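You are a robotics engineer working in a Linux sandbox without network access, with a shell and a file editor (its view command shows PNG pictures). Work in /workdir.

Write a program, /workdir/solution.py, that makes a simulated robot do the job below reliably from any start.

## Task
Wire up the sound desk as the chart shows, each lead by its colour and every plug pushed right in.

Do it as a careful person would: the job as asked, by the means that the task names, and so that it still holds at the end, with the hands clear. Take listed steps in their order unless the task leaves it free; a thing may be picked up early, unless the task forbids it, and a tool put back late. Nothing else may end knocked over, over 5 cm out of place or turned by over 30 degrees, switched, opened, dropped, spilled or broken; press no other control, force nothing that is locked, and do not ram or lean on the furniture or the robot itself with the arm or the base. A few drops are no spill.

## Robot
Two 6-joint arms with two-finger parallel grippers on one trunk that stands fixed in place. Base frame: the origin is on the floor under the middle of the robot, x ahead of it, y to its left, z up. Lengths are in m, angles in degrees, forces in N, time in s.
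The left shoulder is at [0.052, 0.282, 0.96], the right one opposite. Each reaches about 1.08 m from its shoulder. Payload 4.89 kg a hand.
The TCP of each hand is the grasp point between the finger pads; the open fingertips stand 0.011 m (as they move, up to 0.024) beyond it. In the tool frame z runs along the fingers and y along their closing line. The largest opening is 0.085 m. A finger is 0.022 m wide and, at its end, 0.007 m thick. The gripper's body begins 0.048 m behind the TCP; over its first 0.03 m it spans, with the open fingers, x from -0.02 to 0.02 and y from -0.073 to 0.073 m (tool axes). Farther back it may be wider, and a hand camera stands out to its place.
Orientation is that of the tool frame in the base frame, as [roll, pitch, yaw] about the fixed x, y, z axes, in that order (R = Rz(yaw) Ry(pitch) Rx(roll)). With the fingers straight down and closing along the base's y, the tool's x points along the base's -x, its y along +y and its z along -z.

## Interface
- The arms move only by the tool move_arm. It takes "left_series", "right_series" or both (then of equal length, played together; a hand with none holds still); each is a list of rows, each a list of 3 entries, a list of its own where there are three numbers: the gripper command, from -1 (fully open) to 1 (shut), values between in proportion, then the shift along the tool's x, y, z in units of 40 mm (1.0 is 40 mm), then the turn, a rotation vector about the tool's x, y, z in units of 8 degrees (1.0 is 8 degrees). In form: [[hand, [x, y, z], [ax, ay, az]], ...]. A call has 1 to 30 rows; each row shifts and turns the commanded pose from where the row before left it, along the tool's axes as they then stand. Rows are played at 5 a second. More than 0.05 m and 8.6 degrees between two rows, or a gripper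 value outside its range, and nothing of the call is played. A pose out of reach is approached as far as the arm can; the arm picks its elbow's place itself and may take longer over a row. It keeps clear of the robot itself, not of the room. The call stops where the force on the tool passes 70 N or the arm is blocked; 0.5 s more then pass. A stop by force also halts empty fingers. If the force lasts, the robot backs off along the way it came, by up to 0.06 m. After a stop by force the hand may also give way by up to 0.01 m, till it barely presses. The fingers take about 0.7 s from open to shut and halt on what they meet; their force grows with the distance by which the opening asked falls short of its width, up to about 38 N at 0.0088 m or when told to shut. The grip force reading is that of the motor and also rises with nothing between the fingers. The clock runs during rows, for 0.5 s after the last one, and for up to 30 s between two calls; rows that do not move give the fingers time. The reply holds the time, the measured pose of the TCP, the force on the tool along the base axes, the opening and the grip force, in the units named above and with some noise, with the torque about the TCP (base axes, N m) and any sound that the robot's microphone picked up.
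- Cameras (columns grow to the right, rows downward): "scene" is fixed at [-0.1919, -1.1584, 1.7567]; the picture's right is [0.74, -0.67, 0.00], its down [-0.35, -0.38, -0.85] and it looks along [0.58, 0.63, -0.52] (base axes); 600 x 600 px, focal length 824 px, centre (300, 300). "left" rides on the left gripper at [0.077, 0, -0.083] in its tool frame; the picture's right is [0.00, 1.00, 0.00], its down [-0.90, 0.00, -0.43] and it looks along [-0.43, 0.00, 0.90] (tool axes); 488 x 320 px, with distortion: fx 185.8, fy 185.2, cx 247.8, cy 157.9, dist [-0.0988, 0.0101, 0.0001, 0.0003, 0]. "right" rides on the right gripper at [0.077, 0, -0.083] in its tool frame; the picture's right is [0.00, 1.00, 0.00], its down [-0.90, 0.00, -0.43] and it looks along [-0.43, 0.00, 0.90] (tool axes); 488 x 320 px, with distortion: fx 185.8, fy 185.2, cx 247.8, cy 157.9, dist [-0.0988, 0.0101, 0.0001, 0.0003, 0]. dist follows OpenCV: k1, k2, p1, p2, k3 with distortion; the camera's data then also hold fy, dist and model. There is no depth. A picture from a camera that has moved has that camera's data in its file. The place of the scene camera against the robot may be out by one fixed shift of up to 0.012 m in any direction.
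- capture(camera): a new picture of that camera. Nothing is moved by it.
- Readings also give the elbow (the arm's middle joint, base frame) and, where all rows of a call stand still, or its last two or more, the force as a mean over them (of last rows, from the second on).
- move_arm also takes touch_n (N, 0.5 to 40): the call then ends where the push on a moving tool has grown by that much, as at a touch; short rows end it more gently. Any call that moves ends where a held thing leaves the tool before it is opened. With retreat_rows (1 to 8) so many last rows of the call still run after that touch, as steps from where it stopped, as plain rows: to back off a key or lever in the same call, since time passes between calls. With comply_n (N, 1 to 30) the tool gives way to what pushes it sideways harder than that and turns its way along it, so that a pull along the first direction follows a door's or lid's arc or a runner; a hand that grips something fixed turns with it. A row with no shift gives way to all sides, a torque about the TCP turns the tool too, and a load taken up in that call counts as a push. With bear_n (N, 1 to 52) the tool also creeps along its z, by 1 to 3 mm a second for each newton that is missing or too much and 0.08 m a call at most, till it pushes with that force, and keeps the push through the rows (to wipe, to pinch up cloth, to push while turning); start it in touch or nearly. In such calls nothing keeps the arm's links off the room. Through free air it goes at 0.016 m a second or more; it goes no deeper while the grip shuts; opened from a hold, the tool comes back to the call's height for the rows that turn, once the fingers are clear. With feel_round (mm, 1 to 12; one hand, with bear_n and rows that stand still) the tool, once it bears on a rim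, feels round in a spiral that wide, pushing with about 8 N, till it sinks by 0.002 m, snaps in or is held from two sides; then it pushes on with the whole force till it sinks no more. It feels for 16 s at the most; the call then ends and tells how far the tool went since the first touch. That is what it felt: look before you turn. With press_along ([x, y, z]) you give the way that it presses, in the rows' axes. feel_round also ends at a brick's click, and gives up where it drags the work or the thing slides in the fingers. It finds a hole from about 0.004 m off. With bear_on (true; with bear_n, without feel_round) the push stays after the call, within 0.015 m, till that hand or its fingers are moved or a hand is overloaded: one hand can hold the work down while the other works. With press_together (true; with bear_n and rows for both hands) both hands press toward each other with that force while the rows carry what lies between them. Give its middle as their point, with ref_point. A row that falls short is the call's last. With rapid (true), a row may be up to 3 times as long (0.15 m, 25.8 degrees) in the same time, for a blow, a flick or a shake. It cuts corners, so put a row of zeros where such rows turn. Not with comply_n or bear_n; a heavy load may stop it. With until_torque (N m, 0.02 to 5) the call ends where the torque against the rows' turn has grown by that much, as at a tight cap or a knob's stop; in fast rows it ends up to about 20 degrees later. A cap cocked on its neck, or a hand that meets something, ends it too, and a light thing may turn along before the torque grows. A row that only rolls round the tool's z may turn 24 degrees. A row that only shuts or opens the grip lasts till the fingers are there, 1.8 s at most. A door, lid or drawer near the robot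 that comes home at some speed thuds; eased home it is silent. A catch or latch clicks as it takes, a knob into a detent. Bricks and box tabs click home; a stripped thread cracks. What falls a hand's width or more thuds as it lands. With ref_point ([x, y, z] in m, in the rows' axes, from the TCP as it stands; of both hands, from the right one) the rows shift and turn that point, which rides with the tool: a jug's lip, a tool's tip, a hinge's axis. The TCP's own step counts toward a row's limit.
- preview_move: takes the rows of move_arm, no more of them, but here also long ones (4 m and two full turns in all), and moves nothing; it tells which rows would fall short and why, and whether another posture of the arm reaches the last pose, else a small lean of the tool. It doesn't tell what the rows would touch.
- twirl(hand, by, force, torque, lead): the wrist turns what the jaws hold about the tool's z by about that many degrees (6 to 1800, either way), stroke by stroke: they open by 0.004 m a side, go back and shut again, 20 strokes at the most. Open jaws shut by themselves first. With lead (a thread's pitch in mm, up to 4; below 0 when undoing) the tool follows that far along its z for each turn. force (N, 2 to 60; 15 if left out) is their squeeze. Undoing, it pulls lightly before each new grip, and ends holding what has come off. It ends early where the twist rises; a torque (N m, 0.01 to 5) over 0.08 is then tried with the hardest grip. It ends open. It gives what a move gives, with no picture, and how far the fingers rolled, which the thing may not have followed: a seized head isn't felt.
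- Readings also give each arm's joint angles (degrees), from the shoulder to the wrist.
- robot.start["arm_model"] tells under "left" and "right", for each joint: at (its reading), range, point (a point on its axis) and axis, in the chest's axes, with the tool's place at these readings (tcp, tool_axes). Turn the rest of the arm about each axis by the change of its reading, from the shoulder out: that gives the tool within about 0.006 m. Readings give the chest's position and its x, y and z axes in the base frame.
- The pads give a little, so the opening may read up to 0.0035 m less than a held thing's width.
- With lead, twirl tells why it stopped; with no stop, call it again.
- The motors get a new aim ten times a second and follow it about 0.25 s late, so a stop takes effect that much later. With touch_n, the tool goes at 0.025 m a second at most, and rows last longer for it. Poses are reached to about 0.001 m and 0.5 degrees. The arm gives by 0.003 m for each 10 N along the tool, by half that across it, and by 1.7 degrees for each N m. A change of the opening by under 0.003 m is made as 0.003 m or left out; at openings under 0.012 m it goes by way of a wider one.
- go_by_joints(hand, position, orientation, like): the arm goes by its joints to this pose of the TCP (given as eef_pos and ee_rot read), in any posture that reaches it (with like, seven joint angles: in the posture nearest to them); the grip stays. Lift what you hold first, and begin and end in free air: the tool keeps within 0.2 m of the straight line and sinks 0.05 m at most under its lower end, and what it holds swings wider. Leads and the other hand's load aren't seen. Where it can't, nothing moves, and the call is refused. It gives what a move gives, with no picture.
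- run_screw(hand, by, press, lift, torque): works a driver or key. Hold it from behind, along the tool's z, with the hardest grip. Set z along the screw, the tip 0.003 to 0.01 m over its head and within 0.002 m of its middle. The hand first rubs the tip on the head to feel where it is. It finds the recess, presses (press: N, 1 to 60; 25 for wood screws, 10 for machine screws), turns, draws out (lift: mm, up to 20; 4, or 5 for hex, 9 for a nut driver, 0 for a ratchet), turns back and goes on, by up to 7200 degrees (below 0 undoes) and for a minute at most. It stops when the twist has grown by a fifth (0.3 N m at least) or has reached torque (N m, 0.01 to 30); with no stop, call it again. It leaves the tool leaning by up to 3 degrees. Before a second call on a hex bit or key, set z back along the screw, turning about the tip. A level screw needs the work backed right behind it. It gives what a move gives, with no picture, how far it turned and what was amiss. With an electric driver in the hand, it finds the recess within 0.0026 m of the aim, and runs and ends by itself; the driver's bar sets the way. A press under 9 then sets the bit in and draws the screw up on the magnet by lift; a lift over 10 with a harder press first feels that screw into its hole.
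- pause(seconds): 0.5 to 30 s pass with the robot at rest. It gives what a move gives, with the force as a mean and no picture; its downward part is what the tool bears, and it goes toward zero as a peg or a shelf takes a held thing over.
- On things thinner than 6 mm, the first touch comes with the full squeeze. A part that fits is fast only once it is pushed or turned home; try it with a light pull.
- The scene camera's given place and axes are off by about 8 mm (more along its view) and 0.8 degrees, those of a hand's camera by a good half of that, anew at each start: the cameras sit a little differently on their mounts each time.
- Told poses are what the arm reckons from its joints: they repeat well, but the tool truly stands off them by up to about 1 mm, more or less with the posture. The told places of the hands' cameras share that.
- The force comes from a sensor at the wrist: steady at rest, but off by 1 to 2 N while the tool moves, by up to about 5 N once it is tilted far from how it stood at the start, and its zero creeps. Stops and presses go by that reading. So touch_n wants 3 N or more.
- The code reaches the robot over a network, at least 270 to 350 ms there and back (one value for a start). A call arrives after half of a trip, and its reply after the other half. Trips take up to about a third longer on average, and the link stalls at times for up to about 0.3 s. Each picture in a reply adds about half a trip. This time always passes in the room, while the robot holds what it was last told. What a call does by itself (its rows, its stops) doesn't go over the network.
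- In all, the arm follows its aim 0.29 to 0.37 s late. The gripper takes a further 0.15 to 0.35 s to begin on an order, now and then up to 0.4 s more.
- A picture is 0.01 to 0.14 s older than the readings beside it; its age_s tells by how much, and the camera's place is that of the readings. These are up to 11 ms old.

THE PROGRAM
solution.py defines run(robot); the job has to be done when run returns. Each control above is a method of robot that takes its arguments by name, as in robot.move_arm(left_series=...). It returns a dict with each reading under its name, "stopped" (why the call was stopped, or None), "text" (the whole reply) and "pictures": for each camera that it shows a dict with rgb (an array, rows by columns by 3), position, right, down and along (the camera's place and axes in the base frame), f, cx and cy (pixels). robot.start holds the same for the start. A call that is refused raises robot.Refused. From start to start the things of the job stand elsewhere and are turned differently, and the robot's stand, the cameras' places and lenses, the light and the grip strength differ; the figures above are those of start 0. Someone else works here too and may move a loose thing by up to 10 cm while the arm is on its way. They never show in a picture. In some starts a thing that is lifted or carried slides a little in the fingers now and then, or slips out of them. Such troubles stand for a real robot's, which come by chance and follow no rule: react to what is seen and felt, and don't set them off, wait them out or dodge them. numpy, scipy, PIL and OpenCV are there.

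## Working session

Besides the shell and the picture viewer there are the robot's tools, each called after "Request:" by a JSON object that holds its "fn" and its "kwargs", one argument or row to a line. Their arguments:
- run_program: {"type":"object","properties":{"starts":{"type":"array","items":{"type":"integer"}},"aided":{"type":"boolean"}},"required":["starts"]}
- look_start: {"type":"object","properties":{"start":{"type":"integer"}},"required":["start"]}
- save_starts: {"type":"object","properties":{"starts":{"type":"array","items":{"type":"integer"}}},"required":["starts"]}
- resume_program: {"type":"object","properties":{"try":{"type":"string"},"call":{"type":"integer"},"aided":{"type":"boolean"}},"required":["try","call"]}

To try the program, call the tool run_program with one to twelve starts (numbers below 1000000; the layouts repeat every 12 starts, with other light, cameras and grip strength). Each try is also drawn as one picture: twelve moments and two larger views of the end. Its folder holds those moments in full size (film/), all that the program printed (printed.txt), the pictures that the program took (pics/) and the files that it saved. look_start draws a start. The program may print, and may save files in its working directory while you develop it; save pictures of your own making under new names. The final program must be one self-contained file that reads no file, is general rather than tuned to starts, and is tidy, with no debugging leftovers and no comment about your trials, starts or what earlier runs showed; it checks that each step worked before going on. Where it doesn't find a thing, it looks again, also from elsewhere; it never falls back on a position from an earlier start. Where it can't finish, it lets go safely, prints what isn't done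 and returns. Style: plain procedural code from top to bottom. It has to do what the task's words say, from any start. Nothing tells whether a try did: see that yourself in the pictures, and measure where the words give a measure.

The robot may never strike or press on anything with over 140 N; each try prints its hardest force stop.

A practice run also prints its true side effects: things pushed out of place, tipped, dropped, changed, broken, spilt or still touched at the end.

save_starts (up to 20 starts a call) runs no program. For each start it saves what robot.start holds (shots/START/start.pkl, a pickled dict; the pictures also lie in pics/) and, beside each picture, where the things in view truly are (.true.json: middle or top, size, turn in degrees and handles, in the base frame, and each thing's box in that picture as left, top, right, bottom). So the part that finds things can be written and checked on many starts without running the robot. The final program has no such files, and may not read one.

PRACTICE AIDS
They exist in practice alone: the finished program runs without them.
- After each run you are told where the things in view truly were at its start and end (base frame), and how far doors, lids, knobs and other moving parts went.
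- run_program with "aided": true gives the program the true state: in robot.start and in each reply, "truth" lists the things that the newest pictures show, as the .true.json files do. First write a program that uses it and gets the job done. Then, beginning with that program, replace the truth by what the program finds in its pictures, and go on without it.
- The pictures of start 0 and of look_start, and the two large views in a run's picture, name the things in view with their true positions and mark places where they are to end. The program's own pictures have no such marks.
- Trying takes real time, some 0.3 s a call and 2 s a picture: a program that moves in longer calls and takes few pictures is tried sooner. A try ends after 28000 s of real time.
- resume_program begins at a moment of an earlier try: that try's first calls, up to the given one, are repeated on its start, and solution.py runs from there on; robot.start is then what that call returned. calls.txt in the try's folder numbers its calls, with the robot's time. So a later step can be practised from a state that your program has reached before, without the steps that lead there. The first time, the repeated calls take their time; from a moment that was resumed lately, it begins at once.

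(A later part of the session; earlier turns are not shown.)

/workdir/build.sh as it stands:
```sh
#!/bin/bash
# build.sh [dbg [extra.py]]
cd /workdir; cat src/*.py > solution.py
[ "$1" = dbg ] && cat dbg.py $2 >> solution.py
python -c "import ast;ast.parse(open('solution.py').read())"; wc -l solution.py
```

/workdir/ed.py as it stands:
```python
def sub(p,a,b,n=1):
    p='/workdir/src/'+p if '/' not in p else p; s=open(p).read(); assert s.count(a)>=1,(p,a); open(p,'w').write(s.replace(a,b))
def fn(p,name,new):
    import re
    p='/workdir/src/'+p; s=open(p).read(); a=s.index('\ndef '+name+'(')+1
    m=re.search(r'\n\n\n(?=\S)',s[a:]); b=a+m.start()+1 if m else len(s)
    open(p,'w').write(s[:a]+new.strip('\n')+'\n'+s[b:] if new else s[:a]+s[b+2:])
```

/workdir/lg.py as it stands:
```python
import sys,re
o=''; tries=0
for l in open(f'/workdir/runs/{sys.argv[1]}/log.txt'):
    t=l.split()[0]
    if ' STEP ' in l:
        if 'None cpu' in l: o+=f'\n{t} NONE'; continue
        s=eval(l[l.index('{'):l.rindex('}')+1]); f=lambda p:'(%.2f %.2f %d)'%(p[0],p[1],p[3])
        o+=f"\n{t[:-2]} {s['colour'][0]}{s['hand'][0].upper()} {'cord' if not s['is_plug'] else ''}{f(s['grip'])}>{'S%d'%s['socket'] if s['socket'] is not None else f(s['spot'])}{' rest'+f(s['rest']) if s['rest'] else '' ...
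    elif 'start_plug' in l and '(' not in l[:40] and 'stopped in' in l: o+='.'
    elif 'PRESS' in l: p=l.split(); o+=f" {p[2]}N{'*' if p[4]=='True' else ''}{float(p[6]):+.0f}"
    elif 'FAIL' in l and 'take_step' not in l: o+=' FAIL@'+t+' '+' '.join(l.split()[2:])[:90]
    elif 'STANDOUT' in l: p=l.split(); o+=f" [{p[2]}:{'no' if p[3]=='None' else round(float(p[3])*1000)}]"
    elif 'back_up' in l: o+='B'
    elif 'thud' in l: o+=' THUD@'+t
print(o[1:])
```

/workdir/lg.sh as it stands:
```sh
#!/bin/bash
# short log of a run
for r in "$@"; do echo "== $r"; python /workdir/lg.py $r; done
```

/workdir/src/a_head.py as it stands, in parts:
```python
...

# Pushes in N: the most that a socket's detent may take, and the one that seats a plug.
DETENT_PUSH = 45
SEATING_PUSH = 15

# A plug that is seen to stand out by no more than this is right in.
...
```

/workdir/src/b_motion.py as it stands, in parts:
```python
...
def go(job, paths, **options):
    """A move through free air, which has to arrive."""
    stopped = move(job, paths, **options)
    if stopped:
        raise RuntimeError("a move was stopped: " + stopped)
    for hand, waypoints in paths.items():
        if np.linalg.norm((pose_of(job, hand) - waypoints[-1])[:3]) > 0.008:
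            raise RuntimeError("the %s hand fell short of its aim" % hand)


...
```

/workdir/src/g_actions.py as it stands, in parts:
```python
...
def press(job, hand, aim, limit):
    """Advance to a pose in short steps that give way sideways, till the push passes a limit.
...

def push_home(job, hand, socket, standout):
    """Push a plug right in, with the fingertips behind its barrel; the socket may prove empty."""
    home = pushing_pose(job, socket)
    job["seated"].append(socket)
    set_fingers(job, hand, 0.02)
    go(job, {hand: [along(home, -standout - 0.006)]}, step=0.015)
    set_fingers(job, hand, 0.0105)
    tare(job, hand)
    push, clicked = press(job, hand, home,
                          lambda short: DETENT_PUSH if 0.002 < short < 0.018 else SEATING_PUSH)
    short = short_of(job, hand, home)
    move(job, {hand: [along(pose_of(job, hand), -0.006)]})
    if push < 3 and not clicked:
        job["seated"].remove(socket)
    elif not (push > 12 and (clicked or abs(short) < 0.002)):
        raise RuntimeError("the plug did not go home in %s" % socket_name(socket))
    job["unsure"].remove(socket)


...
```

```bash
cd /workdir; grep -B4 -m1 FAIL runs/026_start5003/log.txt | cut -c1-200; ./lg.sh 026_start5003 | grep -A1 FAIL | cut -c1-200; echo; ./lg.sh 026_start8320 | grep -A2 FAIL | cut -c1-260; grep -B26 -m1 FAIL runs/026_start8320/log.txt | cut -c1-135
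```

```text
 654.8   #355 pick_up r [639.4 257.2 766.3] [83.1  8.3 -0.2] err [0. 0. 0.] F [0.7, 0.6, 0.3] M 0.09 w 0.0141   
 658.9   #356 hoist r [736.8 257.1 839.4] [ 0.2 50.   0.2] err [ 0.1 -0.1 -0.7] F [-0.7, -0.8, 0.1] M -0.08 w 0.0141   
 673.8   #357 hoist r [ 737.6  258.3 1185.2] [ 0.3 50.   0.2] err [0.9 1.1 0.1] F [-0.4, -1.0, -0.6] M -0.13 w 0.0137 {'touch_n': 4}  
 684.5   #359 lay_out r [ 699.9 -617.  1190.9] [-0.2 49.9 -0.2] err [-5.8  1.6  5.8] F [0.0, -0.3, -0.3] M -0.07 w 0.0137   
 684.5 FAIL lay_out the right hand fell short of its aim
633 pR (0.64 0.26 84)>S8 rest(0.69 -0.57 -120) c0.6 FAIL@684.5 lay_out the right hand fell short of its aim
700 pR (0.69 -0.27 89)>S8 rest(0.69 -0.57 -120) c1.1.. 9N+8 12N+7 13N-1 17N*+1

1058 yL (0.69 0.27 66)>S0 c0.1.. 9N-1 13N-2 19N*+2 [0:4] [1:3] [2:3] [3:2] [4:3] [5:3] [6:-1] [7:1] [8:1] [9:0] [0:0] 17N+1 [2:1] 17N+2 FAIL@1193.1 push_home the plug did not go home in MIXER MIC FAIL@1193.1 secure the plug did not go home in MIXER MIC [2:0] 1
1162.7   #588 press l [822.9 179.3 787.6] [-0.4  9.7  0.2] err [-1.2  0.1 -0.9] F [-4.5, -0.5, 1.9] M 0.11 w 0.0105   
1164.0   #589 press l [823.2 179.1 787.6] [-0.3  9.3  0.3] err [-2.7 -0.1 -0.2] F [-11.2, 1.4, 2.0] M 0.23 w 0.0105   
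1165.2   #590 press l [823.4 179.1 787.5] [-0.4  9.   0.2] err [-1.9 -0.3 -0.5] F [-16.2, -0.5, 2.6] M 0.33 w 0.0109   
1166.5   #591 press l [822.8 179.5 787.5] [-0.4  9.7  0.2] err [5.2 0.4 0. ] F [-2.2, -0.6, -0.2] M 0.12 w 0.0105   
1166.5 PRESS 17 N False short 1.2
1167.8   #592 push_home l [817.  179.7 788.5] [-0.4  9.9  0.2] err [0.2 0.2 1. ] F [1.0, 0.2, 0.6] M 0.15 w 0.0105   
1169.8   #593 let_go l [817.2 179.6 788.5] [-0.4  9.9  0.2] err [0. 0. 0.] F [0.5, 0.3, 0.3] M 0.06 w 0.0246   
1171.7   #594 let_go l [817.7 180.4 909.6] [-0.4 10.   0.2] err [ 0.5  0.8 -0.5] F [0.6, 0.2, 0.3] M 0.08 w 0.0246   
1174.2   #595 look_at_box l [782.   55.3 856.3] [ 0.  19.7 -0.2] err [-0.7 -0.1  1.2] F [1.1, 0.9, 1.5] M 0.21 w 0.085   
1176.6   #597 look_at_box l [782.5   5.3 855.3] [ 0.  20.   0.1] err [-0.2 -0.1  0.2] F [1.1, 0.3, 1.3] M 0.21 w 0.085   
1176.6     fit 0.82
1176.6     fit 0.82
1176.6     fit 0.82
1176.6 BOX 2 [867.796 -32.415 774.957  -0.375  -0.229] cpu 0.8
1176.6 STANDOUT 2 0.0005000000000000004
1180.1   #599 secure l [817.6  30.7 818.6] [-0.4 10.  -0.4] err [ 0.1 -0.2 -0.1] F [0.5, 0.0, 1.3] M 0.08 w 0.0304   
1182.1   #600 push_home l [817.5  30.8 817.9] [-0.4 10.1 -0.4] err [0. 0. 0.] F [0.7, -0.1, 1.4] M 0.12 w 0.0203   
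1183.6   #601 push_home l [818.   30.5 788.9] [-0.3 10.1  0.3] err [ 0.5 -0.4  0.2] F [0.4, 0.6, 1.2] M 0.06 w 0.0203   
1185.6   #602 push_home l [817.9  30.4 788.8] [-0.3 10.1  0.3] err [0. 0. 0.] F [0.2, 0.3, 1.1] M 0.03 w 0.0105   
1186.9   #603 press l [821.   30.8 788.6] [-0.3 10.1  0.3] err [ 0.1  0.4 -0.2] F [0.4, 0.1, 1.5] M 0.07 w 0.0105   
1188.1   #604 press l [822.3  30.3 788.4] [-0.3  9.8  0.3] err [-1.7 -0.4 -0.3] F [-5.4, 1.0, 1.5] M 0.18 w 0.0105   
1189.3   #605 press l [822.7  30.2 788.4] [-0.3  9.3  0.4] err [-2.6 -0.2 -0.2] F [-14.0, 1.3, 1.5] M 0.35 w 0.0109   
1190.6   #606 press l [822.8  30.3 788.4] [-0.3  9.2  0.4] err [-1.2 -0.1 -0.3] F [-16.6, 0.9, 1.9] M 0.37 w 0.0105   
1191.8   #607 press l [822.   31.4 789.2] [-0.3 10.   0.3] err [5.1 1.1 0.8] F [-0.4, 0.3, 0.2] M 0.06 w 0.0105   
1191.8 PRESS 17 N False short 2.0
1193.1   #608 push_home l [816.9  31.4 789.5] [-0.3 10.2  0.3] err [ 0.9 -0.   0.3] F [1.0, 0.1, 1.5] M 0.17 w 0.0105   
1193.1 FAIL push_home the plug did not go home in MIXER MIC
```

```bash
cd /workdir && python - <<'E'
from ed import *
sub('b_motion.py','[:3]) > 0.008:','[:3]) > 0.015:')
sub('a_head.py','''# Pushes in N: the most that a socket's detent may take, and the one that seats a plug.
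DETENT_PUSH = 45
SEATING_PUSH = 15
''','''# Pushes in N: the most that a socket's detent may take, the one that proves a plug to be home
# when no click is heard, and the one that follows a click.
DETENT_PUSH = 45
PROVING_PUSH = 27
SEATING_PUSH = 15
''')
sub('g_actions.py','''    push, clicked = press(job, hand, home,
                          lambda short: DETENT_PUSH if 0.002 < short < 0.018 else SEATING_PUSH)
''','''    push, clicked = press(job, hand, home, push_limit)
''')
sub('g_actions.py','abs(short) < 0.002)','abs(short) < 0.004)')
sub('g_actions.py','def push_home(','''def push_limit(short):
    """The hardest push on a plug that has not clicked yet, by how far it still has to go."""
    if short > 0.018:
        return SEATING_PUSH
    return DETENT_PUSH if short > 0.003 else PROVING_PUSH


def push_home(''')
E
printf '\nRIGHT_IN = -1\n' > x_repush.py; ./build.sh dbg x_repush.py
```

```text
1374 solution.py
```

Request:
{"fn": "run_program", "kwargs": {
  "starts": [8320,119],
  "aided": true
}}

```text
start 8320: the program ran to its end; ended at 1691 s after 883 calls; force stops 2, the hardest at 90 N; side effects: none; picture: runs/027_start8320/film.png
truly, at the start (base frame, m): yellow lead middle [0.866, -0.37, 0.743]; yellow plug middle [0.828, -0.18, 0.747], turned 12.0 degrees; yellow plug middle [0.903, -0.559, 0.747], turned -169.0 degrees; green lead middle [0.691, 0.147, 0.743]; green plug middle [0.702, 0.339, 0.747], turned 0.0 degrees; green plug middle [0.681, -0.046, 0.747], turned 136.0 degrees; blue lead middle [0.82, 0.155, 0.743]; blue plug middle [0.828, 0.348, 0.747], turned 178.0 degrees; blue plug middle [0.815, -0.037, 0.747], turned -1.0 degrees; red lead middle [0.63, -0.25, 0.743]; red plug middle [0.632, -0.057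, 0.747], turned 0.0 degrees; red plug middle [0.626, -0.443, 0.747], turned 179.0 degrees; purple lead middle [0.773, 0.118, 0.743]; purple plug middle [0.764, 0.311, 0.747], turned 3.0 degrees; purple plug middle [0.781, -0.075, 0.747], turned -178.0 degrees; studio speaker middle [0.92, -0.313, 0.808], turned -90.0 degrees
truly, at the end (base frame, m): yellow lead middle [0.757, 0.113, 0.759]; yellow plug middle [0.861, 0.18, 0.774], turned -91.0 degrees; yellow plug middle [0.861, 0.032, 0.774], turned -95.0 degrees; green lead middle [0.756, 0.038, 0.758]; green plug middle [0.861, 0.102, 0.774], turned -91.0 degrees; green plug middle [0.861, -0.01, 0.774], turned -91.0 degrees; blue lead middle [0.712, -0.068, 0.758]; blue plug middle [0.764, -0.13, 0.774], turned -100.0 degrees; blue plug middle [0.861, -0.052, 0.774], turned 91.0 degrees; red lead middle [0.715, -0.097, 0.758]; red plug middle [0.756, -0.171, 0.774], turned 77.0 degrees; red plug middle [0.861, -0.094, 0.774], turned -90.0 degrees; purple lead middle [0.703, -0.266, 0.802]; purple plug middle [0.749, -0.213, 0.774], turned 79.0 degrees; purple plug middle [0.805, -0.289, 0.774], turned -107.0 degrees; studio speaker middle [0.864, -0.306, 0.808], turned -106.0 degrees
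! 1286.0 press  stopped in row 1 (right hand): the held thing left the tool; the commanded pose is now the measured one
! 1287.3 push_home  stopped in row 1 (right hand): the held thing left the tool; the commanded pose is now the measured one
Setback: a move was stopped: stopped in row 4 (right hand): the force on the tool changed by as much as was asked; the commanded pose now lies on the row's line, as far along as the tool got
Setback: the fingers came down on something at the purple lead
Setback: the purple lead cannot be gripped where it was seen
Setback: a move was stopped: stopped in row 2 (right hand): the force on the tool changed by as much as was asked; the commanded pose now lies on the row's line, as far along as the tool got
Setback: the fingers came down on something at the purple lead
Setback: a move was stopped: stopped in row 4 (right hand): the force on the tool changed by as much as was asked; the commanded pose now lies on the row's line, as far along as the tool got
Setback: the purple lead cannot be gripped where it was seen
! 1602.1 pick_up  stopped in row 4 (right hand): the force on the tool passed its limit at 90 N (the readings are from after the stop); th
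Setback: a move was stopped: stopped in row 4 (right hand): the force on the tool passed its limit at 90 N (the readings are from after the stop); the commanded pose is now the measured one
! 1621.7 pick_up  stopped in row 3 (right hand): the force on the tool passed its limit at 70 N (the readings are from after the stop); th
Setback: a move was stopped: stopped in row 3 (right hand): the force on the tool passed its limit at 70 N (the readings are from after the stop); the commanded pose is now the measured one
Setback: the fingers came down on something at the purple lead
Setback: the right hand fell short of its aim
Setback: no loose lead is seen that can be gripped
seated 9 steps 26 clock 1689.3

start 119: the program ran to its end; ended at 1322 s after 730 calls; force stops 0; side effects: none; picture: runs/027_start119/film.png
truly, at the start (base frame, m): yellow lead middle [0.786, -0.394, 0.743]; yellow plug middle [0.77, -0.201, 0.747], turned 5.0 degrees; yellow plug middle [0.8, -0.586, 0.747], turned -176.0 degrees; green lead middle [0.657, 0.041, 0.743]; green plug middle [0.699, 0.229, 0.747], turned -9.0 degrees; green plug middle [0.615, -0.147, 0.747], turned 127.0 degrees; blue lead middle [0.804, 0.038, 0.743]; blue plug middle [0.802, 0.231, 0.747], turned -180.0 degrees; blue plug middle [0.808, -0.155, 0.747], turned 1.0 degrees; red lead middle [0.701, -0.278, 0.743]; red plug middle [0.71, -0.085, 0.747], turned -2.0 degrees; red plug middle [0.691, -0.47, 0.747], turned 177.0 degrees; purple lead middle [0.764, 0.157, 0.743]; purple plug middle [0.773, 0.349, 0.747], turned -2.0 degrees; purple plug middle [0.753, -0.036, 0.747], turned 176.0 degrees; studio speaker middle [0.92, -0.363, 0.808], turned -90.0 degrees
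truly, at the end (base frame, m): yellow lead middle [0.758, 0.064, 0.76]; yellow plug middle [0.861, 0.135, 0.774], turned -91.0 degrees; yellow plug middle [0.861, -0.018, 0.774], turned -90.0 degrees; green lead middle [0.756, -0.013, 0.758]; green plug middle [0.861, 0.052, 0.774], turned -91.0 degrees; green plug middle [0.861, -0.06, 0.774], turned -105.0 degrees; blue lead middle [0.755, -0.161, 0.76]; blue plug middle [0.861, -0.102, 0.774], turned -91.0 degrees; blue plug middle [0.861, -0.205, 0.774], turned 79.0 degrees; red lead middle [0.755, -0.188, 0.758]; red plug middle [0.861, -0.247, 0.774], turned 91.0 degrees; red plug middle [0.861, -0.144, 0.774], turned -86.0 degrees; purple lead middle [0.754, -0.333, 0.758]; purple plug middle [0.861, -0.363, 0.774], turned 108.0 degrees; purple plug middle [0.861, -0.289, 0.774], turned -90.0 degrees; studio speaker middle [0.921, -0.363, 0.808], turned -90.0 degrees
All plugs are in.
seated 10 steps 12 clock 1321.4
```

```bash
cd /workdir && ./lg.sh 027_start8320 | tail -80; ls runs | tail -5; wc -l src/*
```

```text
== 027_start8320
40 rR (0.63 -0.43 -90)>S5 rest(0.69 -0.37 -120) c8.4.. 9N-0 13N-2 17N*-0
142 rR (0.67 -0.34 -85)>S7 c0.1. 13N-2 13N-2 18N*-1
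218 gL (0.68 -0.04 -92)>S3 rest(0.69 0.27 120) c9.0.. 10N+6 15N+0 18N*+0
325 gL (0.66 0.25 88)>S1 c0.1.. 9N+0 13N-0 15N*-2
402 pL (0.77 0.30 92)>(0.65 -0.05 -90) rest(0.65 0.33 90) c11.1
460 pR (0.65 -0.05 -89)>S8 rest(0.69 -0.52 -120) c0.7. 9N-0 11N-1 18N*+0
566 pR (0.68 -0.46 -64)>S9 c0.3.. 9N+1 11N-1 16N*-1
640 bL (0.83 0.34 87)>(0.65 -0.05 -90) rest(0.65 0.33 90) c12.1
697 bR (0.65 -0.05 -88)>S6 rest(0.67 0.11 125) c1.1... 8N+8 12N+4 13N-1 19N*+0
808 bL (0.66 0.10 89)>S4 c0.1. 9N-0 11N-1 17N*+1
881 yR (0.90 -0.55 -75)>(0.65 -0.05 90) rest(0.65 -0.43 -90) c12.4
937 yL (0.65 -0.04 88)>S2 rest(0.69 0.31 120) c0.7. 8N-0 12N-1 18N*+0
1039 yL (0.68 0.26 66)>S0 c0.1.. 10N-1 12N-2 17N*+0 [0:2] [1:-1] [2:0] [3:-2] [4:0] [5:0] [6:0] [7:1] [8:1] [9:0] [0:0] 29N+1 [1:-2] 29N+0 [2:0] 29N+0 [3:-2] 29N-0 [4:0] 30N+0 [5:0] 29N+0 [6:-1] 29N+1 [7:0] 30N+1 [8:-2] 29N+1 [9:-2] 1N-8
1398 pR cord(0.69 -0.29 -103)>(0.82 -0.34 -110) c16.7
1431 pR cord(0.66 -0.29 83)>(0.77 -0.15 130) c9.4 FAIL@1442.7 pick_up the fingers came down on something at the purple lead
1450 pR (0.81 -0.24 -4)>S9 c8.0B 22N+5B FAIL@1485.8 pick_up the purple lead cannot be gripped where it was seen
1492 pR cord(0.74 -0.23 11)>(0.79 -0.40 -110) c9.2
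1520 pR cord(0.69 -0.31 144)>(0.77 -0.15 130) c9.1 FAIL@1533.5 pick_up the fingers came down on something at the purple lead
1543 pR cord(0.72 -0.25 10)>(0.79 -0.40 -110) c9.2
1573 pR cord(0.70 -0.27 91)>(0.80 -0.09 110) c9.0 FAIL@1579.7 pick_up the purple lead cannot be gripped where it was seen
1588 pR (0.75 -0.21 -5)>S9 c2.5 FAIL@1602.1 pick_up a move was stopped: stopped in row 4 (right hand): the force on the tool passed it
1608 pR (0.75 -0.22 -8)>S9 c16.0 FAIL@1621.7 pick_up a move was stopped: stopped in row 3 (right hand): the force on the tool passed it
1628 pR cord(0.69 -0.24 72)>(0.79 -0.08 110) c13.7 FAIL@1640.0 pick_up the fingers came down on something at the purple lead
1648 pR cord(0.72 -0.30 162)>(0.81 -0.13 110) c10.4 FAIL@1658.8 pick_up the right hand fell short of its aim
1669.0 NONE
1689 pR (0.75 -0.20 -10)>S9 c8.0
026_start7207
026_start8320
026_start9433
027_start119
027_start8320
   77 src/a_head.py
  111 src/b_motion.py
  141 src/c_camera.py
  175 src/d_boxes.py
  194 src/e_leads.py
  205 src/f_plan.py
  360 src/g_actions.py
   46 src/h_run.py
 1309 total
```

```bash
cd /workdir && cat src/g_actions.py
```

```text
# ---------------------------------------------------------------- looking

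def parked(hand):
    return np.array([0.55, 0.45 * SIDE[hand], 1.02, 0, 0, 0])


def go_over(job, hand, pose):
    """Go to a pose from in front of the boxes, while the other hand makes room."""
    before = moved(pose, x=min(job["rail"][0] - 0.09 - pose[0], 0), z=0.02)
    partner = partner_of(hand)
    go(job, {hand: [before, pose], partner: [parked(partner)]}, rest=2)


def look_with_both(job, x, left, right, z, heading, tilt):
    """Views of both cameras, the right hand's heading being the left one's mirrored."""
    go(job, {"left": [np.array([x, left, z, heading, tilt, 0])],
             "right": [np.array([x, right, z, -heading, tilt, 0])]}, rest=2)
    return [snap(job, hand) for hand in SIDE]


def look_down(job, troubles):
    """Views of the whole table; after each trouble they are taken from somewhere else."""
    back, apart = ((0.11, 0.25), (0.1, 0.3), (0.1, 0.2))[troubles % 3]
    left, right = (side * np.clip(apart + side * job["rail"][1], 0.15, 0.42) for side in (1, -1))
    job["opening"] = {hand: 0 for hand in SIDE}
    return look_with_both(job, job["rail"][0] - back, left, right, job["table"] + 0.23, 0, -6)


def look_at_faces(job, x, y):
    """Views of the boxes' faces, from three places of each hand along the row."""
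    job["opening"] = {hand: OPEN for hand in SIDE}
    return [view for left in (0.28, 0.14, 0)
            for view in look_with_both(job, x, y + left, y + left - 0.28, 0.86, 0, 20)]


def survey(job, nudge):
    """Calibrate the cameras, and find the boxes, the chart and the table."""
    job["opening"] = {hand: OPEN for hand in SIDE}
    fingers = look_with_both(job, 0.64 + nudge, 0.28, -0.28, 0.87, 0, 0)
    views = look_at_faces(job, 0.78 - abs(nudge), nudge)
    views += look_with_both(job, 0.8 - abs(nudge), 0.27, -0.27, 0.93 + nudge, -30, 35)
    views += look_with_both(job, 0.85 - abs(nudge), 0.14, -0.14, 0.97 + nudge, 0, 52)
    points = np.vstack([calibrate(job, hand, views[index::2], fingers[index])
                        for index, hand in enumerate(SIDE)])
    views = [mounted(view, job["mount"][view["hand"]]) for view in views]
    row = row_of_faces(points)
    job["places"] = []
    for box, (name, _, width, _, _) in enumerate(BOXES):
        place = locate_box(views[:6], box, row, 0.42, np.arange(-0.06, 0.01, 0.004), 0.58)
        if place is None or any(abs(place[1] - other[1]) < (width + BOXES[index][2]) / 2000 - 0.015
                                for index, other in enumerate(job["places"])):
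            raise RuntimeError("the %s is not found" % name)
        job["places"].append(place)
    job["rail"] = np.median(job["places"], axis=0)
    job["table"] = job["rail"][2] - SOCKET_HEIGHT
    job["chart"] = read_chart(job, views[6:], points)
    if job["chart"] is None:
        raise RuntimeError("the chart cannot be read")
    measure_table(job, look_down(job, 0))


def look_at_box(job, hand, box, y):
    """Measure a box afresh from close by, with the hand that is to work on it near that y."""
    job["opening"][hand] = OPEN
    place, views = job["places"][box], []
    for aside in (0.025, -0.025):
        pose = np.array([place[0] - 0.085, y + aside, job["table"] + 0.115, 0, 20, 0])
        go(job, {hand: [pose]}, rest=2) if views else go_over(job, hand, pose)
        views.append(snap(job, hand))
    found = locate_box(views, box, place, 0.008, np.arange(-0.008, 0.03, 0.003), 0.55)
    if found is None:
        found = locate_box(views, box, place, 0.12, np.arange(-0.1, 0.03, 0.004), 0.67)
    if found is None:
        raise RuntimeError("the %s is not seen where it stood" % BOXES[box][0])
    job["places"][box] = found
    return views


def doubtful_sockets(job):
    """Look at all boxes; returns the sockets in which no plug is seen to be right in."""
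    views = look_at_faces(job, job["rail"][0] - 0.085, job["rail"][1])
    for box, place in enumerate(job["places"]):
        found = locate_box(views, box, place, 0.008, np.arange(-0.012, 0.012, 0.003), 0.55)
        job["places"][box] = place if found is None else found
    standouts = [plug_standout(job, views, socket) for socket in range(len(SOCKETS))]
    return [socket for socket, out in enumerate(standouts) if out is None or out > RIGHT_IN]


# ---------------------------------------------------------------- handling

def off_rail(job, box):
    """How far the more forward corner of a box's face stands ahead of the row."""
    return ((job["rail"][:3] - box_corners(job, box)) @ direction(job["rail"][3])).max()


def back_up(job, hand, socket):
    """Slide a socket's box back against the rail, which then holds it while the plug goes in."""
    job["opening"][hand] = 0.03
    pose = np.r_[socket_at(job, socket), job["rail"][3], 20, 0]
    pose[:3] += axes_of(pose) @ [0.011, 0, -fingertip(0.03)]
    go(job, {hand: [moved(along(pose, -0.015), z=0.03), along(pose, -0.01)]})
    tare(job, hand)
    press(job, hand, along(pose, off_rail(job, SOCKETS[socket][0])), lambda short: 18)
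    move(job, {hand: [along(pose, -0.012), moved(along(pose, -0.015), z=0.04)]})


def cord_grips(leads, step):
    """The grips on a cord near the planned one, those with most room for the fingers first."""
    points, planned, found = leads[step["colour"]]["points"], step["grip"], []
    for point in points[np.linalg.norm((points - planned[:3])[:, :2], axis=1) < 0.025][::10]:
        near = points[np.linalg.norm(points - point, axis=1) < 0.011]
        way = np.linalg.svd(near - near.mean(0), full_matrices=False)[2][0]
        turn = wrap(2 * (heading_of(way) - planned[3])) / 2
        grip = np.r_[near.mean(0)[:2], planned[2], planned[3] + turn]
        found.append((finger_room(leads, dict(step, grip=grip)), grip))
    return [grip for room, grip in sorted(found, key=lambda entry: -entry[0]) if room > LEAST_ROOM]


def aim_grip(job, step):
    """Look at a planned grip from close by, and correct it."""
    hand, planned = step["hand"], step["grip"]
    job["opening"][hand] = grip_opening(step)
    go_over(job, hand, moved(grip_pose(step, planned), z=0.07))
    picture = table_picture(job, [snap(job, hand)], planned - 0.09, planned + 0.09, 0.0007)
    leads = leads_in(job, picture)
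    if step["is_plug"]:
        grips = [plug - np.r_[CLOSE_LOOK_BIAS * direction(plug[3]), 0]
                 for plug in leads[step["colour"]]["plugs"]]
    else:
        grips = cord_grips(leads, step)
    for grip in grips:
        turn = wrap(grip[3] - planned[3])
        if (np.linalg.norm((grip - planned)[:2]) < 0.025 and abs(turn) < 25
                and hand_fits(job, dict(step, grip=grip))):
            return np.r_[grip[:3], planned[3] + turn]
    raise RuntimeError("the %s lead cannot be gripped where it was seen" % step["colour"])


def pick_up(job, step):
    """Lower the fingers round a plug or a cord till they touch the table, and take hold."""
    hand, colour = step["hand"], step["colour"]
    pose = grip_pose(step, aim_grip(job, step))
    go(job, {hand: [moved(pose, z=0.04), moved(pose, z=0.017)]}, step=0.02)
    move(job, {hand: [moved(pose, z=-0.006)]}, step=0.003, touch_n=3)
    height = pose_of(job, hand)[2] + 0.0008
    if height > pose[2] + 0.004:
        raise RuntimeError("the fingers came down on something at the %s lead" % colour)
    pose[2] = height
    go(job, {hand: [pose]})
    width = set_fingers(job, hand, 0)
    if not (0.012 < width < 0.0155 if step["is_plug"] else 0.001 < width < 0.006):
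        raise RuntimeError("the fingers did not close on the %s lead alone" % colour)
    job["uppermost"] = colour


def holds(job, hand):
    return job["opening"][hand] == 0 and job["reading"][hand + "_width"] > 0.001


def carry(job, hand, waypoints, step=0.025, **options):
    """Move what a hand holds, and check that it still holds it."""
    width = job["reading"][hand + "_width"]
    go(job, {hand: waypoints}, step=step, **options)
    if job["reading"][hand + "_width"] < width - 0.003:
        raise RuntimeError("the lead slipped out of the %s hand" % hand)


def hoist(job, hand):
    """Draw a lead by its plug from under the others until it hangs free; stops if it is caught."""
    now = pose_of(job, hand)
    hanging = hanging_pose(job, [job["low"][0] + 0.11, now[1]])
    carry(job, hand, [moved(now, z=0.03), moved(hanging, z=0.1 - HANGING_LENGTH)])
    go(job, {hand: [moved(hanging, z=0.035)]}, step=0.025, touch_n=4)


def lay_out(job, hand, rest, goal):
    """Set the hanging plug of a lead down, and lay the lead from there in an arc to a goal."""
    hanging = hanging_pose(job, landing_of(rest))
    carry(job, hand, [moved(hanging, z=0.035)], step=0.02)
    carry(job, hand, [hanging], step=0.005)
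    path = []
    for share in np.linspace(0.1, 1, 10):
        pose = hanging + share * (goal - hanging)
        pose[:2] = hanging[:2] + np.sin(share * np.pi / 2) * (goal - hanging)[:2]
        pose[2] = goal[2] + np.cos(share * np.pi / 2) * (hanging - goal)[2]
        path.append(pose)
    carry(job, hand, path)


def put_down(job, hand, pose):
    """Set what a hand holds on the table and let go of it."""
    carry(job, hand, [moved(pose, z=0.008)])
    move(job, {hand: [moved(pose, z=-0.004)]}, step=0.003, touch_n=3)
    set_fingers(job, hand, RELEASE_OPENING)


def tare(job, hand):
    """Take the present force reading as that of a free hand."""
    job["zero"] = np.array(job["reading"][hand + "_contact_force"])


def press(job, hand, aim, limit):
    """Advance to a pose in short steps that give way sideways, till the push passes a limit.

    The limit is a function of the way that is left. Returns the push, and whether a plug clicked.
    """
    forward, clicks = direction(aim[3]), job["clicks"]
    for _ in range(24):
        force = job["reading"][hand + "_contact_force"] - job["zero"]
        push, short = -force @ forward, short_of(job, hand, aim)
        spare = (SEATING_PUSH if job["clicks"] > clicks else limit(short)) - push
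        if short < -0.006 or spare < 0:
            break
        ahead = min(0.001 + 0.00033 * spare, 0.003) * forward
        give = 0.00025 * (force + push * forward + [0, 0, 0.06 * push])
        move(job, {hand: [moved(pose_of(job, hand), *(ahead + give))]})
    move(job, {hand: [along(pose_of(job, hand), -0.00035 * push)]})
    return push, job["clicks"] > clicks


def start_plug(job, hand, socket):
    """Feel for the face and the hole with the held plug; returns the pose that would seat it."""
    home = plug_pose(seated_plug(job, socket))
    carry(job, hand, [along(moved(home, y=0.005), -PIN - 0.014)])
    tare(job, hand)
    if not move(job, {hand: [along(pose_of(job, hand), 0.026)]}, step=0.002, touch_n=4):
        raise RuntimeError("the plug does not touch %s" % socket_name(socket))
    home = along(home, PIN - short_of(job, hand, home))
    for left, up in HOLE_SEARCH:
        aim = moved(home, y=left / 1000, z=up / 1000)
        for _ in range(2):
            carry(job, hand, [along(aim, -PIN - 0.005)], step=0.015)
        move(job, {hand: [along(aim, 0.007 - PIN)]}, step=0.002, touch_n=4)
        if short_of(job, hand, aim) < PIN - 0.0008:
            press(job, hand, along(aim, -0.012), lambda short: 8)
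        if short_of(job, hand, aim) < PIN - 0.004:
            return home
    raise RuntimeError("the hole of %s was not found" % socket_name(socket))


def work_in(job, hand, socket, home):
    """Push the held plug in as far as the grip bears; where it binds, tilt it about its tip."""
    turn, mouth = np.copysign(2.5, (pose_of(job, hand) - home)[2]), socket_at(job, socket)
    for attempt in range(14):
        before = short_of(job, hand, home)
        press(job, hand, along(home, -0.012), lambda short: 11)
        if short_of(job, hand, home) < 0.015:
            return
        now = pose_of(job, hand)
        if attempt and short_of(job, hand, home) > before - 0.0003 or abs(now[4] - GRIP_TILT) > 12:
            turn = -turn
        pose = now + [0, 0, 0, 0, turn, 0]
        pose[:3] = mouth + axes_of(pose) @ axes_of(now).T @ (now[:3] - mouth)
        move(job, {hand: [pose]})
    raise RuntimeError("the plug binds in %s" % socket_name(socket))


def short_of(job, hand, pose):
    """How far the fingertips still have to go along a pose's heading."""
    now = pose_of(job, hand)
    return ((pose - now)[:3] + 0.02 * (axes_of(pose) - axes_of(now))[:, 2]) @ direction(pose[3])


def push_limit(short):
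    """The hardest push on a plug that has not clicked yet, by how far it still has to go."""
    if short > 0.018:
        return SEATING_PUSH
    return DETENT_PUSH if short > 0.003 else PROVING_PUSH


def push_home(job, hand, socket, standout):
    """Push a plug right in, with the fingertips behind its barrel; the socket may prove empty."""
    home = pushing_pose(job, socket)
    job["seated"].append(socket)
    set_fingers(job, hand, 0.02)
    go(job, {hand: [along(home, -standout - 0.006)]}, step=0.015)
    set_fingers(job, hand, 0.0105)
    tare(job, hand)
    push, clicked = press(job, hand, home, push_limit)
    short = short_of(job, hand, home)
    move(job, {hand: [along(pose_of(job, hand), -0.006)]})
    if push < 3 and not clicked:
        job["seated"].remove(socket)
    elif not (push > 12 and (clicked or abs(short) < 0.004)):
        raise RuntimeError("the plug did not go home in %s" % socket_name(socket))
    job["unsure"].remove(socket)


def secure(job, socket):
    """Look from close by whether a socket holds its plug, and push that home if it stands out."""
    y = socket_at(job, socket)[1]
    hand = "left" if y > 0 else "right"
    standout = plug_standout(job, look_at_box(job, hand, SOCKETS[socket][0], y), socket)
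    job["seated"] = [other for other in job["seated"] if other != socket]
    if standout is None:
        job["unsure"].remove(socket)
        return
    job["opening"][hand] = 0.03
    go(job, {hand: [moved(along(pushing_pose(job, socket), -standout - 0.006), z=0.03)]})
    if standout > 0.018:
        home = plug_pose(seated_plug(job, socket))
        job["refuge"] = np.r_[home[0] - 0.12, y, job["table"] + BARREL_RADIUS, 0]
        go(job, {hand: [moved(along(home, -standout), z=-0.004)]}, step=0.015)
        tare(job, hand)
        if set_fingers(job, hand, 0) > 0.01:
            work_in(job, hand, socket, home)
            standout = short_of(job, hand, home)
    push_home(job, hand, socket, standout)


def take_step(job, step):
    """Pick a lead up, and plug the held end in or put it down where the step says."""
    hand, socket, rest = step["hand"], step["socket"], step["rest"]
    if socket is None:
        goal = moved(grip_pose(step, step["spot"]), z=0.03)
    else:
        box, y = SOCKETS[socket][0], socket_at(job, socket)[1]
        look_at_box(job, hand, box, y)
        if off_rail(job, box) > 0.003:
            back_up(job, hand, socket)
            look_at_box(job, hand, box, y)
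        goal = moved(along(plug_pose(seated_plug(job, socket)), -0.055), z=0.03)

    job["refuge"] = step["grip"]
    pick_up(job, step)
    if rest is None:
        now, lift = pose_of(job, hand), 0.5 * step["from_plug"]
        guard = {} if step["is_plug"] else {"touch_n": 5}
        carry(job, hand, [moved(now, z=goal[2] + lift - now[2]), moved(goal, z=lift)], **guard)
    else:
        hoist(job, hand)
        side = -np.sign(rest[3])
        job["refuge"] = np.r_[rest[:3] + [0, 0.3 * side, 0], 90 * side]
        lay_out(job, hand, rest, goal)

    if socket is None:
        put_down(job, hand, grip_pose(step, step["spot"]))
    else:
        job["unsure"].append(socket)
        home = start_plug(job, hand, socket)
        work_in(job, hand, socket, home)
        push_home(job, hand, socket, short_of(job, hand, home))


def let_go(job, hand):
    """Put down in a safe place what a hand may still hold, and lift the hand clear."""
    now = pose_of(job, hand)
    if "low" not in job or now[2] > job["table"] + 0.1 and not holds(job, hand):
        return
    if holds(job, hand) and now[2] > job["table"] + 0.035:
        pose = plug_pose(job["refuge"])
        move(job, {hand: [moved(now, x=-0.03), moved(now, x=-0.04, z=0.03), moved(pose, z=0.05),
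                          moved(pose, z=0.008)]}, step=0.025)
        move(job, {hand: [moved(pose, z=-0.004)]}, step=0.003, touch_n=3)
    if job["opening"][hand] < RELEASE_OPENING:
        set_fingers(job, hand, RELEASE_OPENING)
    now = pose_of(job, hand)
    move(job, {hand: [moved(now, z=job["table"] + 0.17 - now[2])]})
```

```bash
cd /workdir && cat src/h_run.py src/a_head.py src/b_motion.py; cat x_repush.py
```

```text
# ---------------------------------------------------------------- the job

def advance(job):
    """Do the next thing that the job needs."""
    if "low" not in job:
        survey(job, (0, -0.02, 0.015)[job["troubles"] % 3])
    elif job["unsure"]:
        secure(job, job["unsure"][0])
    elif len(job["seated"]) < len(SOCKETS):
        views = look_down(job, job["troubles"])
        step = choose_step(job, table_picture(job, views, job["low"], job["high"], 0.0015))
        if step is None:
            raise RuntimeError("no loose lead is seen that can be gripped")
        job["checked"] = False
        job["failed"].append(step)
        take_step(job, step)
        job["failed"].pop()
    else:
        job["unsure"] = doubtful_sockets(job)
        job["checked"] = True


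def run(robot):
    job = {"robot": robot, "reading": robot.start, "opening": {hand: OPEN for hand in SIDE},
           "mount": {}, "white": {}, "seated": [], "unsure": [], "failed": [], "troubles": 0,
           "clicks": 0, "uppermost": None, "refuge": None, "checked": False}
    for _ in range(MOST_STEPS):
        try:
            advance(job)
        except (RuntimeError, robot.Refused) as trouble:
            print("Setback:", trouble)
            job["troubles"] += 1
            job["unsure"] = job["unsure"][1:] + job["unsure"][:1]
        for hand in SIDE:
            let_go(job, hand)
        done = job["checked"] and not job["unsure"] and len(job["seated"]) == len(SOCKETS)
        if done or job["troubles"] == MOST_TROUBLES:
            break

    job["opening"] = {hand: OPEN for hand in SIDE}
    move(job, {hand: [parked(hand)] for hand in SIDE})
    missing = [socket_name(socket) for socket in range(len(SOCKETS))
               if socket not in job["seated"] or socket in job["unsure"]]
    print("All plugs are in." if done else "Not done: " + (", ".join(missing) or "the last check"))
"""Wire up the sound desk as its chart shows.

The hand cameras are calibrated, the boxes are found by their lettering and the chart is
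read. Then, one plug at a time: look at the table, choose the easiest next step (plug a plug
in, or first move it to where it can be gripped), do it and check it.
"""
import re
from itertools import permutations, product

import cv2
import numpy as np
from scipy.ndimage import map_coordinates
from scipy.optimize import least_squares, minimize
from scipy.signal import find_peaks
from scipy.spatial import cKDTree
from scipy.spatial.transform import Rotation

SIDE = {"left": 1, "right": -1}
OPEN = 0.085

# The boxes in the chart's order, sizes in mm: name and its printed width, the box's width and
# height, and for each socket its label, the label's width and height and its offset to the left.
BOXES = [
    ("RECEIVER", 57, 70, 66, [("OUT", 26.1, 9.1, 0)]),
    ("JINGLES", 58.3, 70, 68, [("OUT", 26.1, 9.1, 0)]),
    ("MIXER", 43.7, 178, 72, [("MIC", 21.7, 9.2, 63), ("LINE", 28.6, 9.2, 21),
                              ("LEFT", 32, 9.2, -21), ("RIGHT", 36.7, 8.9, -63)]),
    ("RECORDER", 77.8, 136, 72, [("LEFT", 32, 9.2, 42), ("RIGHT", 36.7, 8.9, 0),
                                 ("MONITOR", 36.4, 5.8, -42)]),
    ("SPEAKER", 65.5, 80, 136, [("INPUT", 36.4, 9.1, 0)]),
]
SOCKETS = [(box, index) for box in range(len(BOXES)) for index in range(len(BOXES[box][4]))]
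BOX_DEPTH = 0.11
SOCKET_HEIGHT = 0.034
LABEL_ABOVE_SOCKET = 0.0186
NAME_BELOW_SOCKET = 0.0226

HUES = {"red": 3, "yellow": 46, "green": 131, "blue": 220, "purple": 273}

# A plug, measured from the middle of its coloured barrel, and a lead as a chain of links.
BARREL_RADIUS = 0.007
BARREL_END = 0.015
BOOT_END = 0.024
PIN_END = 0.046
PIN = 0.03
LINK = 0.063
LINKS = 6

# Gripping: the hand's tilt at a plug, its openings, the least gap to other things, and how much
# too far off a barrel's rounded top makes it look from the hand's camera.
GRIP_TILT = 8
PLUG_OPENING = 0.02
CORD_OPENING = 0.013
RELEASE_OPENING = 0.024
LEAST_ROOM = 0.003
CLOSE_LOOK_BIAS = 0.0032

# How a lead hangs from a held plug, and how far its plugs lie apart when it is laid out.
HANGING_LENGTH = 0.41
HANGING_BEHIND = 0.045
LAID_LENGTH = 0.32

# Pushes in N: the most that a socket's detent may take, the one that proves a plug to be home
# when no click is heard, and the one that follows a click.
DETENT_PUSH = 45
PROVING_PUSH = 27
SEATING_PUSH = 15

# A plug that is seen to stand out by no more than this is right in.
RIGHT_IN = 0.003

# Where to try for a socket's hole, in mm to the left and up.
HOLE_SEARCH = [(0, 0), (0, -2), (0, 2), (0, -4), (0, 4), (2, 0), (-2, 0), (0, -6), (0, 6),
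               (2, -2), (-2, -2), (2, 2), (-2, 2), (0, -8), (0, 8)]

MOST_STEPS = 70
MOST_TROUBLES = 25


# ---------------------------------------------------------------- arm geometry
# A pose is [x, y, z, heading, tilt, lean]: the fingers point down and close across the
# heading, tilt turns them forward along it, and lean rolls the hand about it.

def axes_of(pose):
    pose = np.asarray(pose, float)
    angles = np.stack([pose[..., 3], pose[..., 5], 180 - pose[..., 4]], -1)
    return Rotation.from_euler("ZXY", angles, degrees=True).as_matrix()


def pose_of(job, hand):
    turn = Rotation.from_euler("xyz", job["reading"][hand + "_ee_rot"], degrees=True)
    heading, lean, pitch = (turn * Rotation.from_euler("y", np.pi)).as_euler("ZXY", degrees=True)
    return np.r_[job["reading"][hand + "_eef_pos"], heading, -pitch, lean]


def direction(heading):
    angle = np.radians(heading)
    return np.stack([np.cos(angle), np.sin(angle), np.zeros_like(angle)], -1)


def heading_of(vector):
    return np.degrees(np.arctan2(vector[..., 1], vector[..., 0]))


def wrap(angle):
    return (angle + 180) % 360 - 180


def moved(pose, x=0.0, y=0.0, z=0.0):
    return pose + np.array([x, y, z, 0, 0, 0])


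def along(pose, distance):
    return moved(pose, *distance * direction(pose[3]))


def partner_of(hand):
    return "right" if hand == "left" else "left"


def reaches(hand, poses):
    """Whether the arm gets to each pose with some bend left in its elbow and wrist."""
    poses = np.atleast_2d(poses)
    side, fingers = SIDE[hand], axes_of(poses)[:, :, 2]
    wrist = poses[:, :3] - 0.242 * fingers - [0.06, 0.42 * side, 0.96]
    swing = heading_of(wrist) + side * np.degrees(np.arcsin(0.134 / np.hypot(*wrist[:, :2].T)))
    offset = np.cross(fingers, direction(swing + 90))
    wrist -= 0.1 * offset / np.linalg.norm(offset, axis=1, keepdims=True)
    stretch = np.hypot((wrist * direction(swing)).sum(1), wrist[:, 2])
    return (stretch < 0.803) & (abs(poses[:, 3] - swing) < 165) & (abs(poses[:, 3]) < 172)


def fingertip(opening):
    """How far the fingertips stand beyond the TCP."""
    return 0.024 - 0.013 * (opening / OPEN) ** 2


# ---------------------------------------------------------------- moving

def between(waypoints, step):
    """Poses along the waypoints, at most one row apart."""
    poses = [np.asarray(waypoints[0], float)]
    for goal in waypoints[1:]:
        change = goal - poses[-1]
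        count = max(np.linalg.norm(change[:3]) / step, np.linalg.norm(change[3:]) / 7, 1)
        poses += list(np.linspace(poses[-1], goal, int(np.ceil(count)) + 1)[1:])
    return np.array(poses)


def move(job, paths, step=0.04, rest=0, **options):
    """Play the waypoints of one or both hands; returns why it stopped early, or None."""
    series = {}
    for hand, waypoints in paths.items():
        poses = between([pose_of(job, hand)] + list(waypoints), step)
        axes = axes_of(poses)
        series[hand] = [
            [(axes[i].T @ (poses[i + 1, :3] - poses[i, :3]) / 0.04).tolist(),
             (Rotation.from_matrix(axes[i].T @ axes[i + 1]).as_rotvec(degrees=True) / 8).tolist()]
            for i in range(len(poses) - 1)]
    count = max(len(rows) for rows in series.values()) + rest
    for first in range(0, count, 30):
        call = {}
        for hand, rows in series.items():
            rows = rows + [[[0, 0, 0], [0, 0, 0]]] * (count - len(rows))
            grip = 1 - 2 * job["opening"][hand] / OPEN
            call[hand + "_series"] = [[grip] + row for row in rows[first:first + 30]]
        job["reading"] = job["robot"].move_arm(**call, **options)
        job["clicks"] += len(re.findall("heard:.*snap", job["reading"]["text"]))
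        if job["reading"]["stopped"]:
            return job["reading"]["stopped"]
    return None


def go(job, paths, **options):
    """A move through free air, which has to arrive."""
    stopped = move(job, paths, **options)
    if stopped:
        raise RuntimeError("a move was stopped: " + stopped)
    for hand, waypoints in paths.items():
        if np.linalg.norm((pose_of(job, hand) - waypoints[-1])[:3]) > 0.015:
            raise RuntimeError("the %s hand fell short of its aim" % hand)


def set_fingers(job, hand, opening):
    """Open or shut the fingers in place; returns the width that they reach."""
    job["opening"][hand] = opening
    move(job, {hand: []}, rest=3)
    return job["reading"][hand + "_width"]

RIGHT_IN = -1
```

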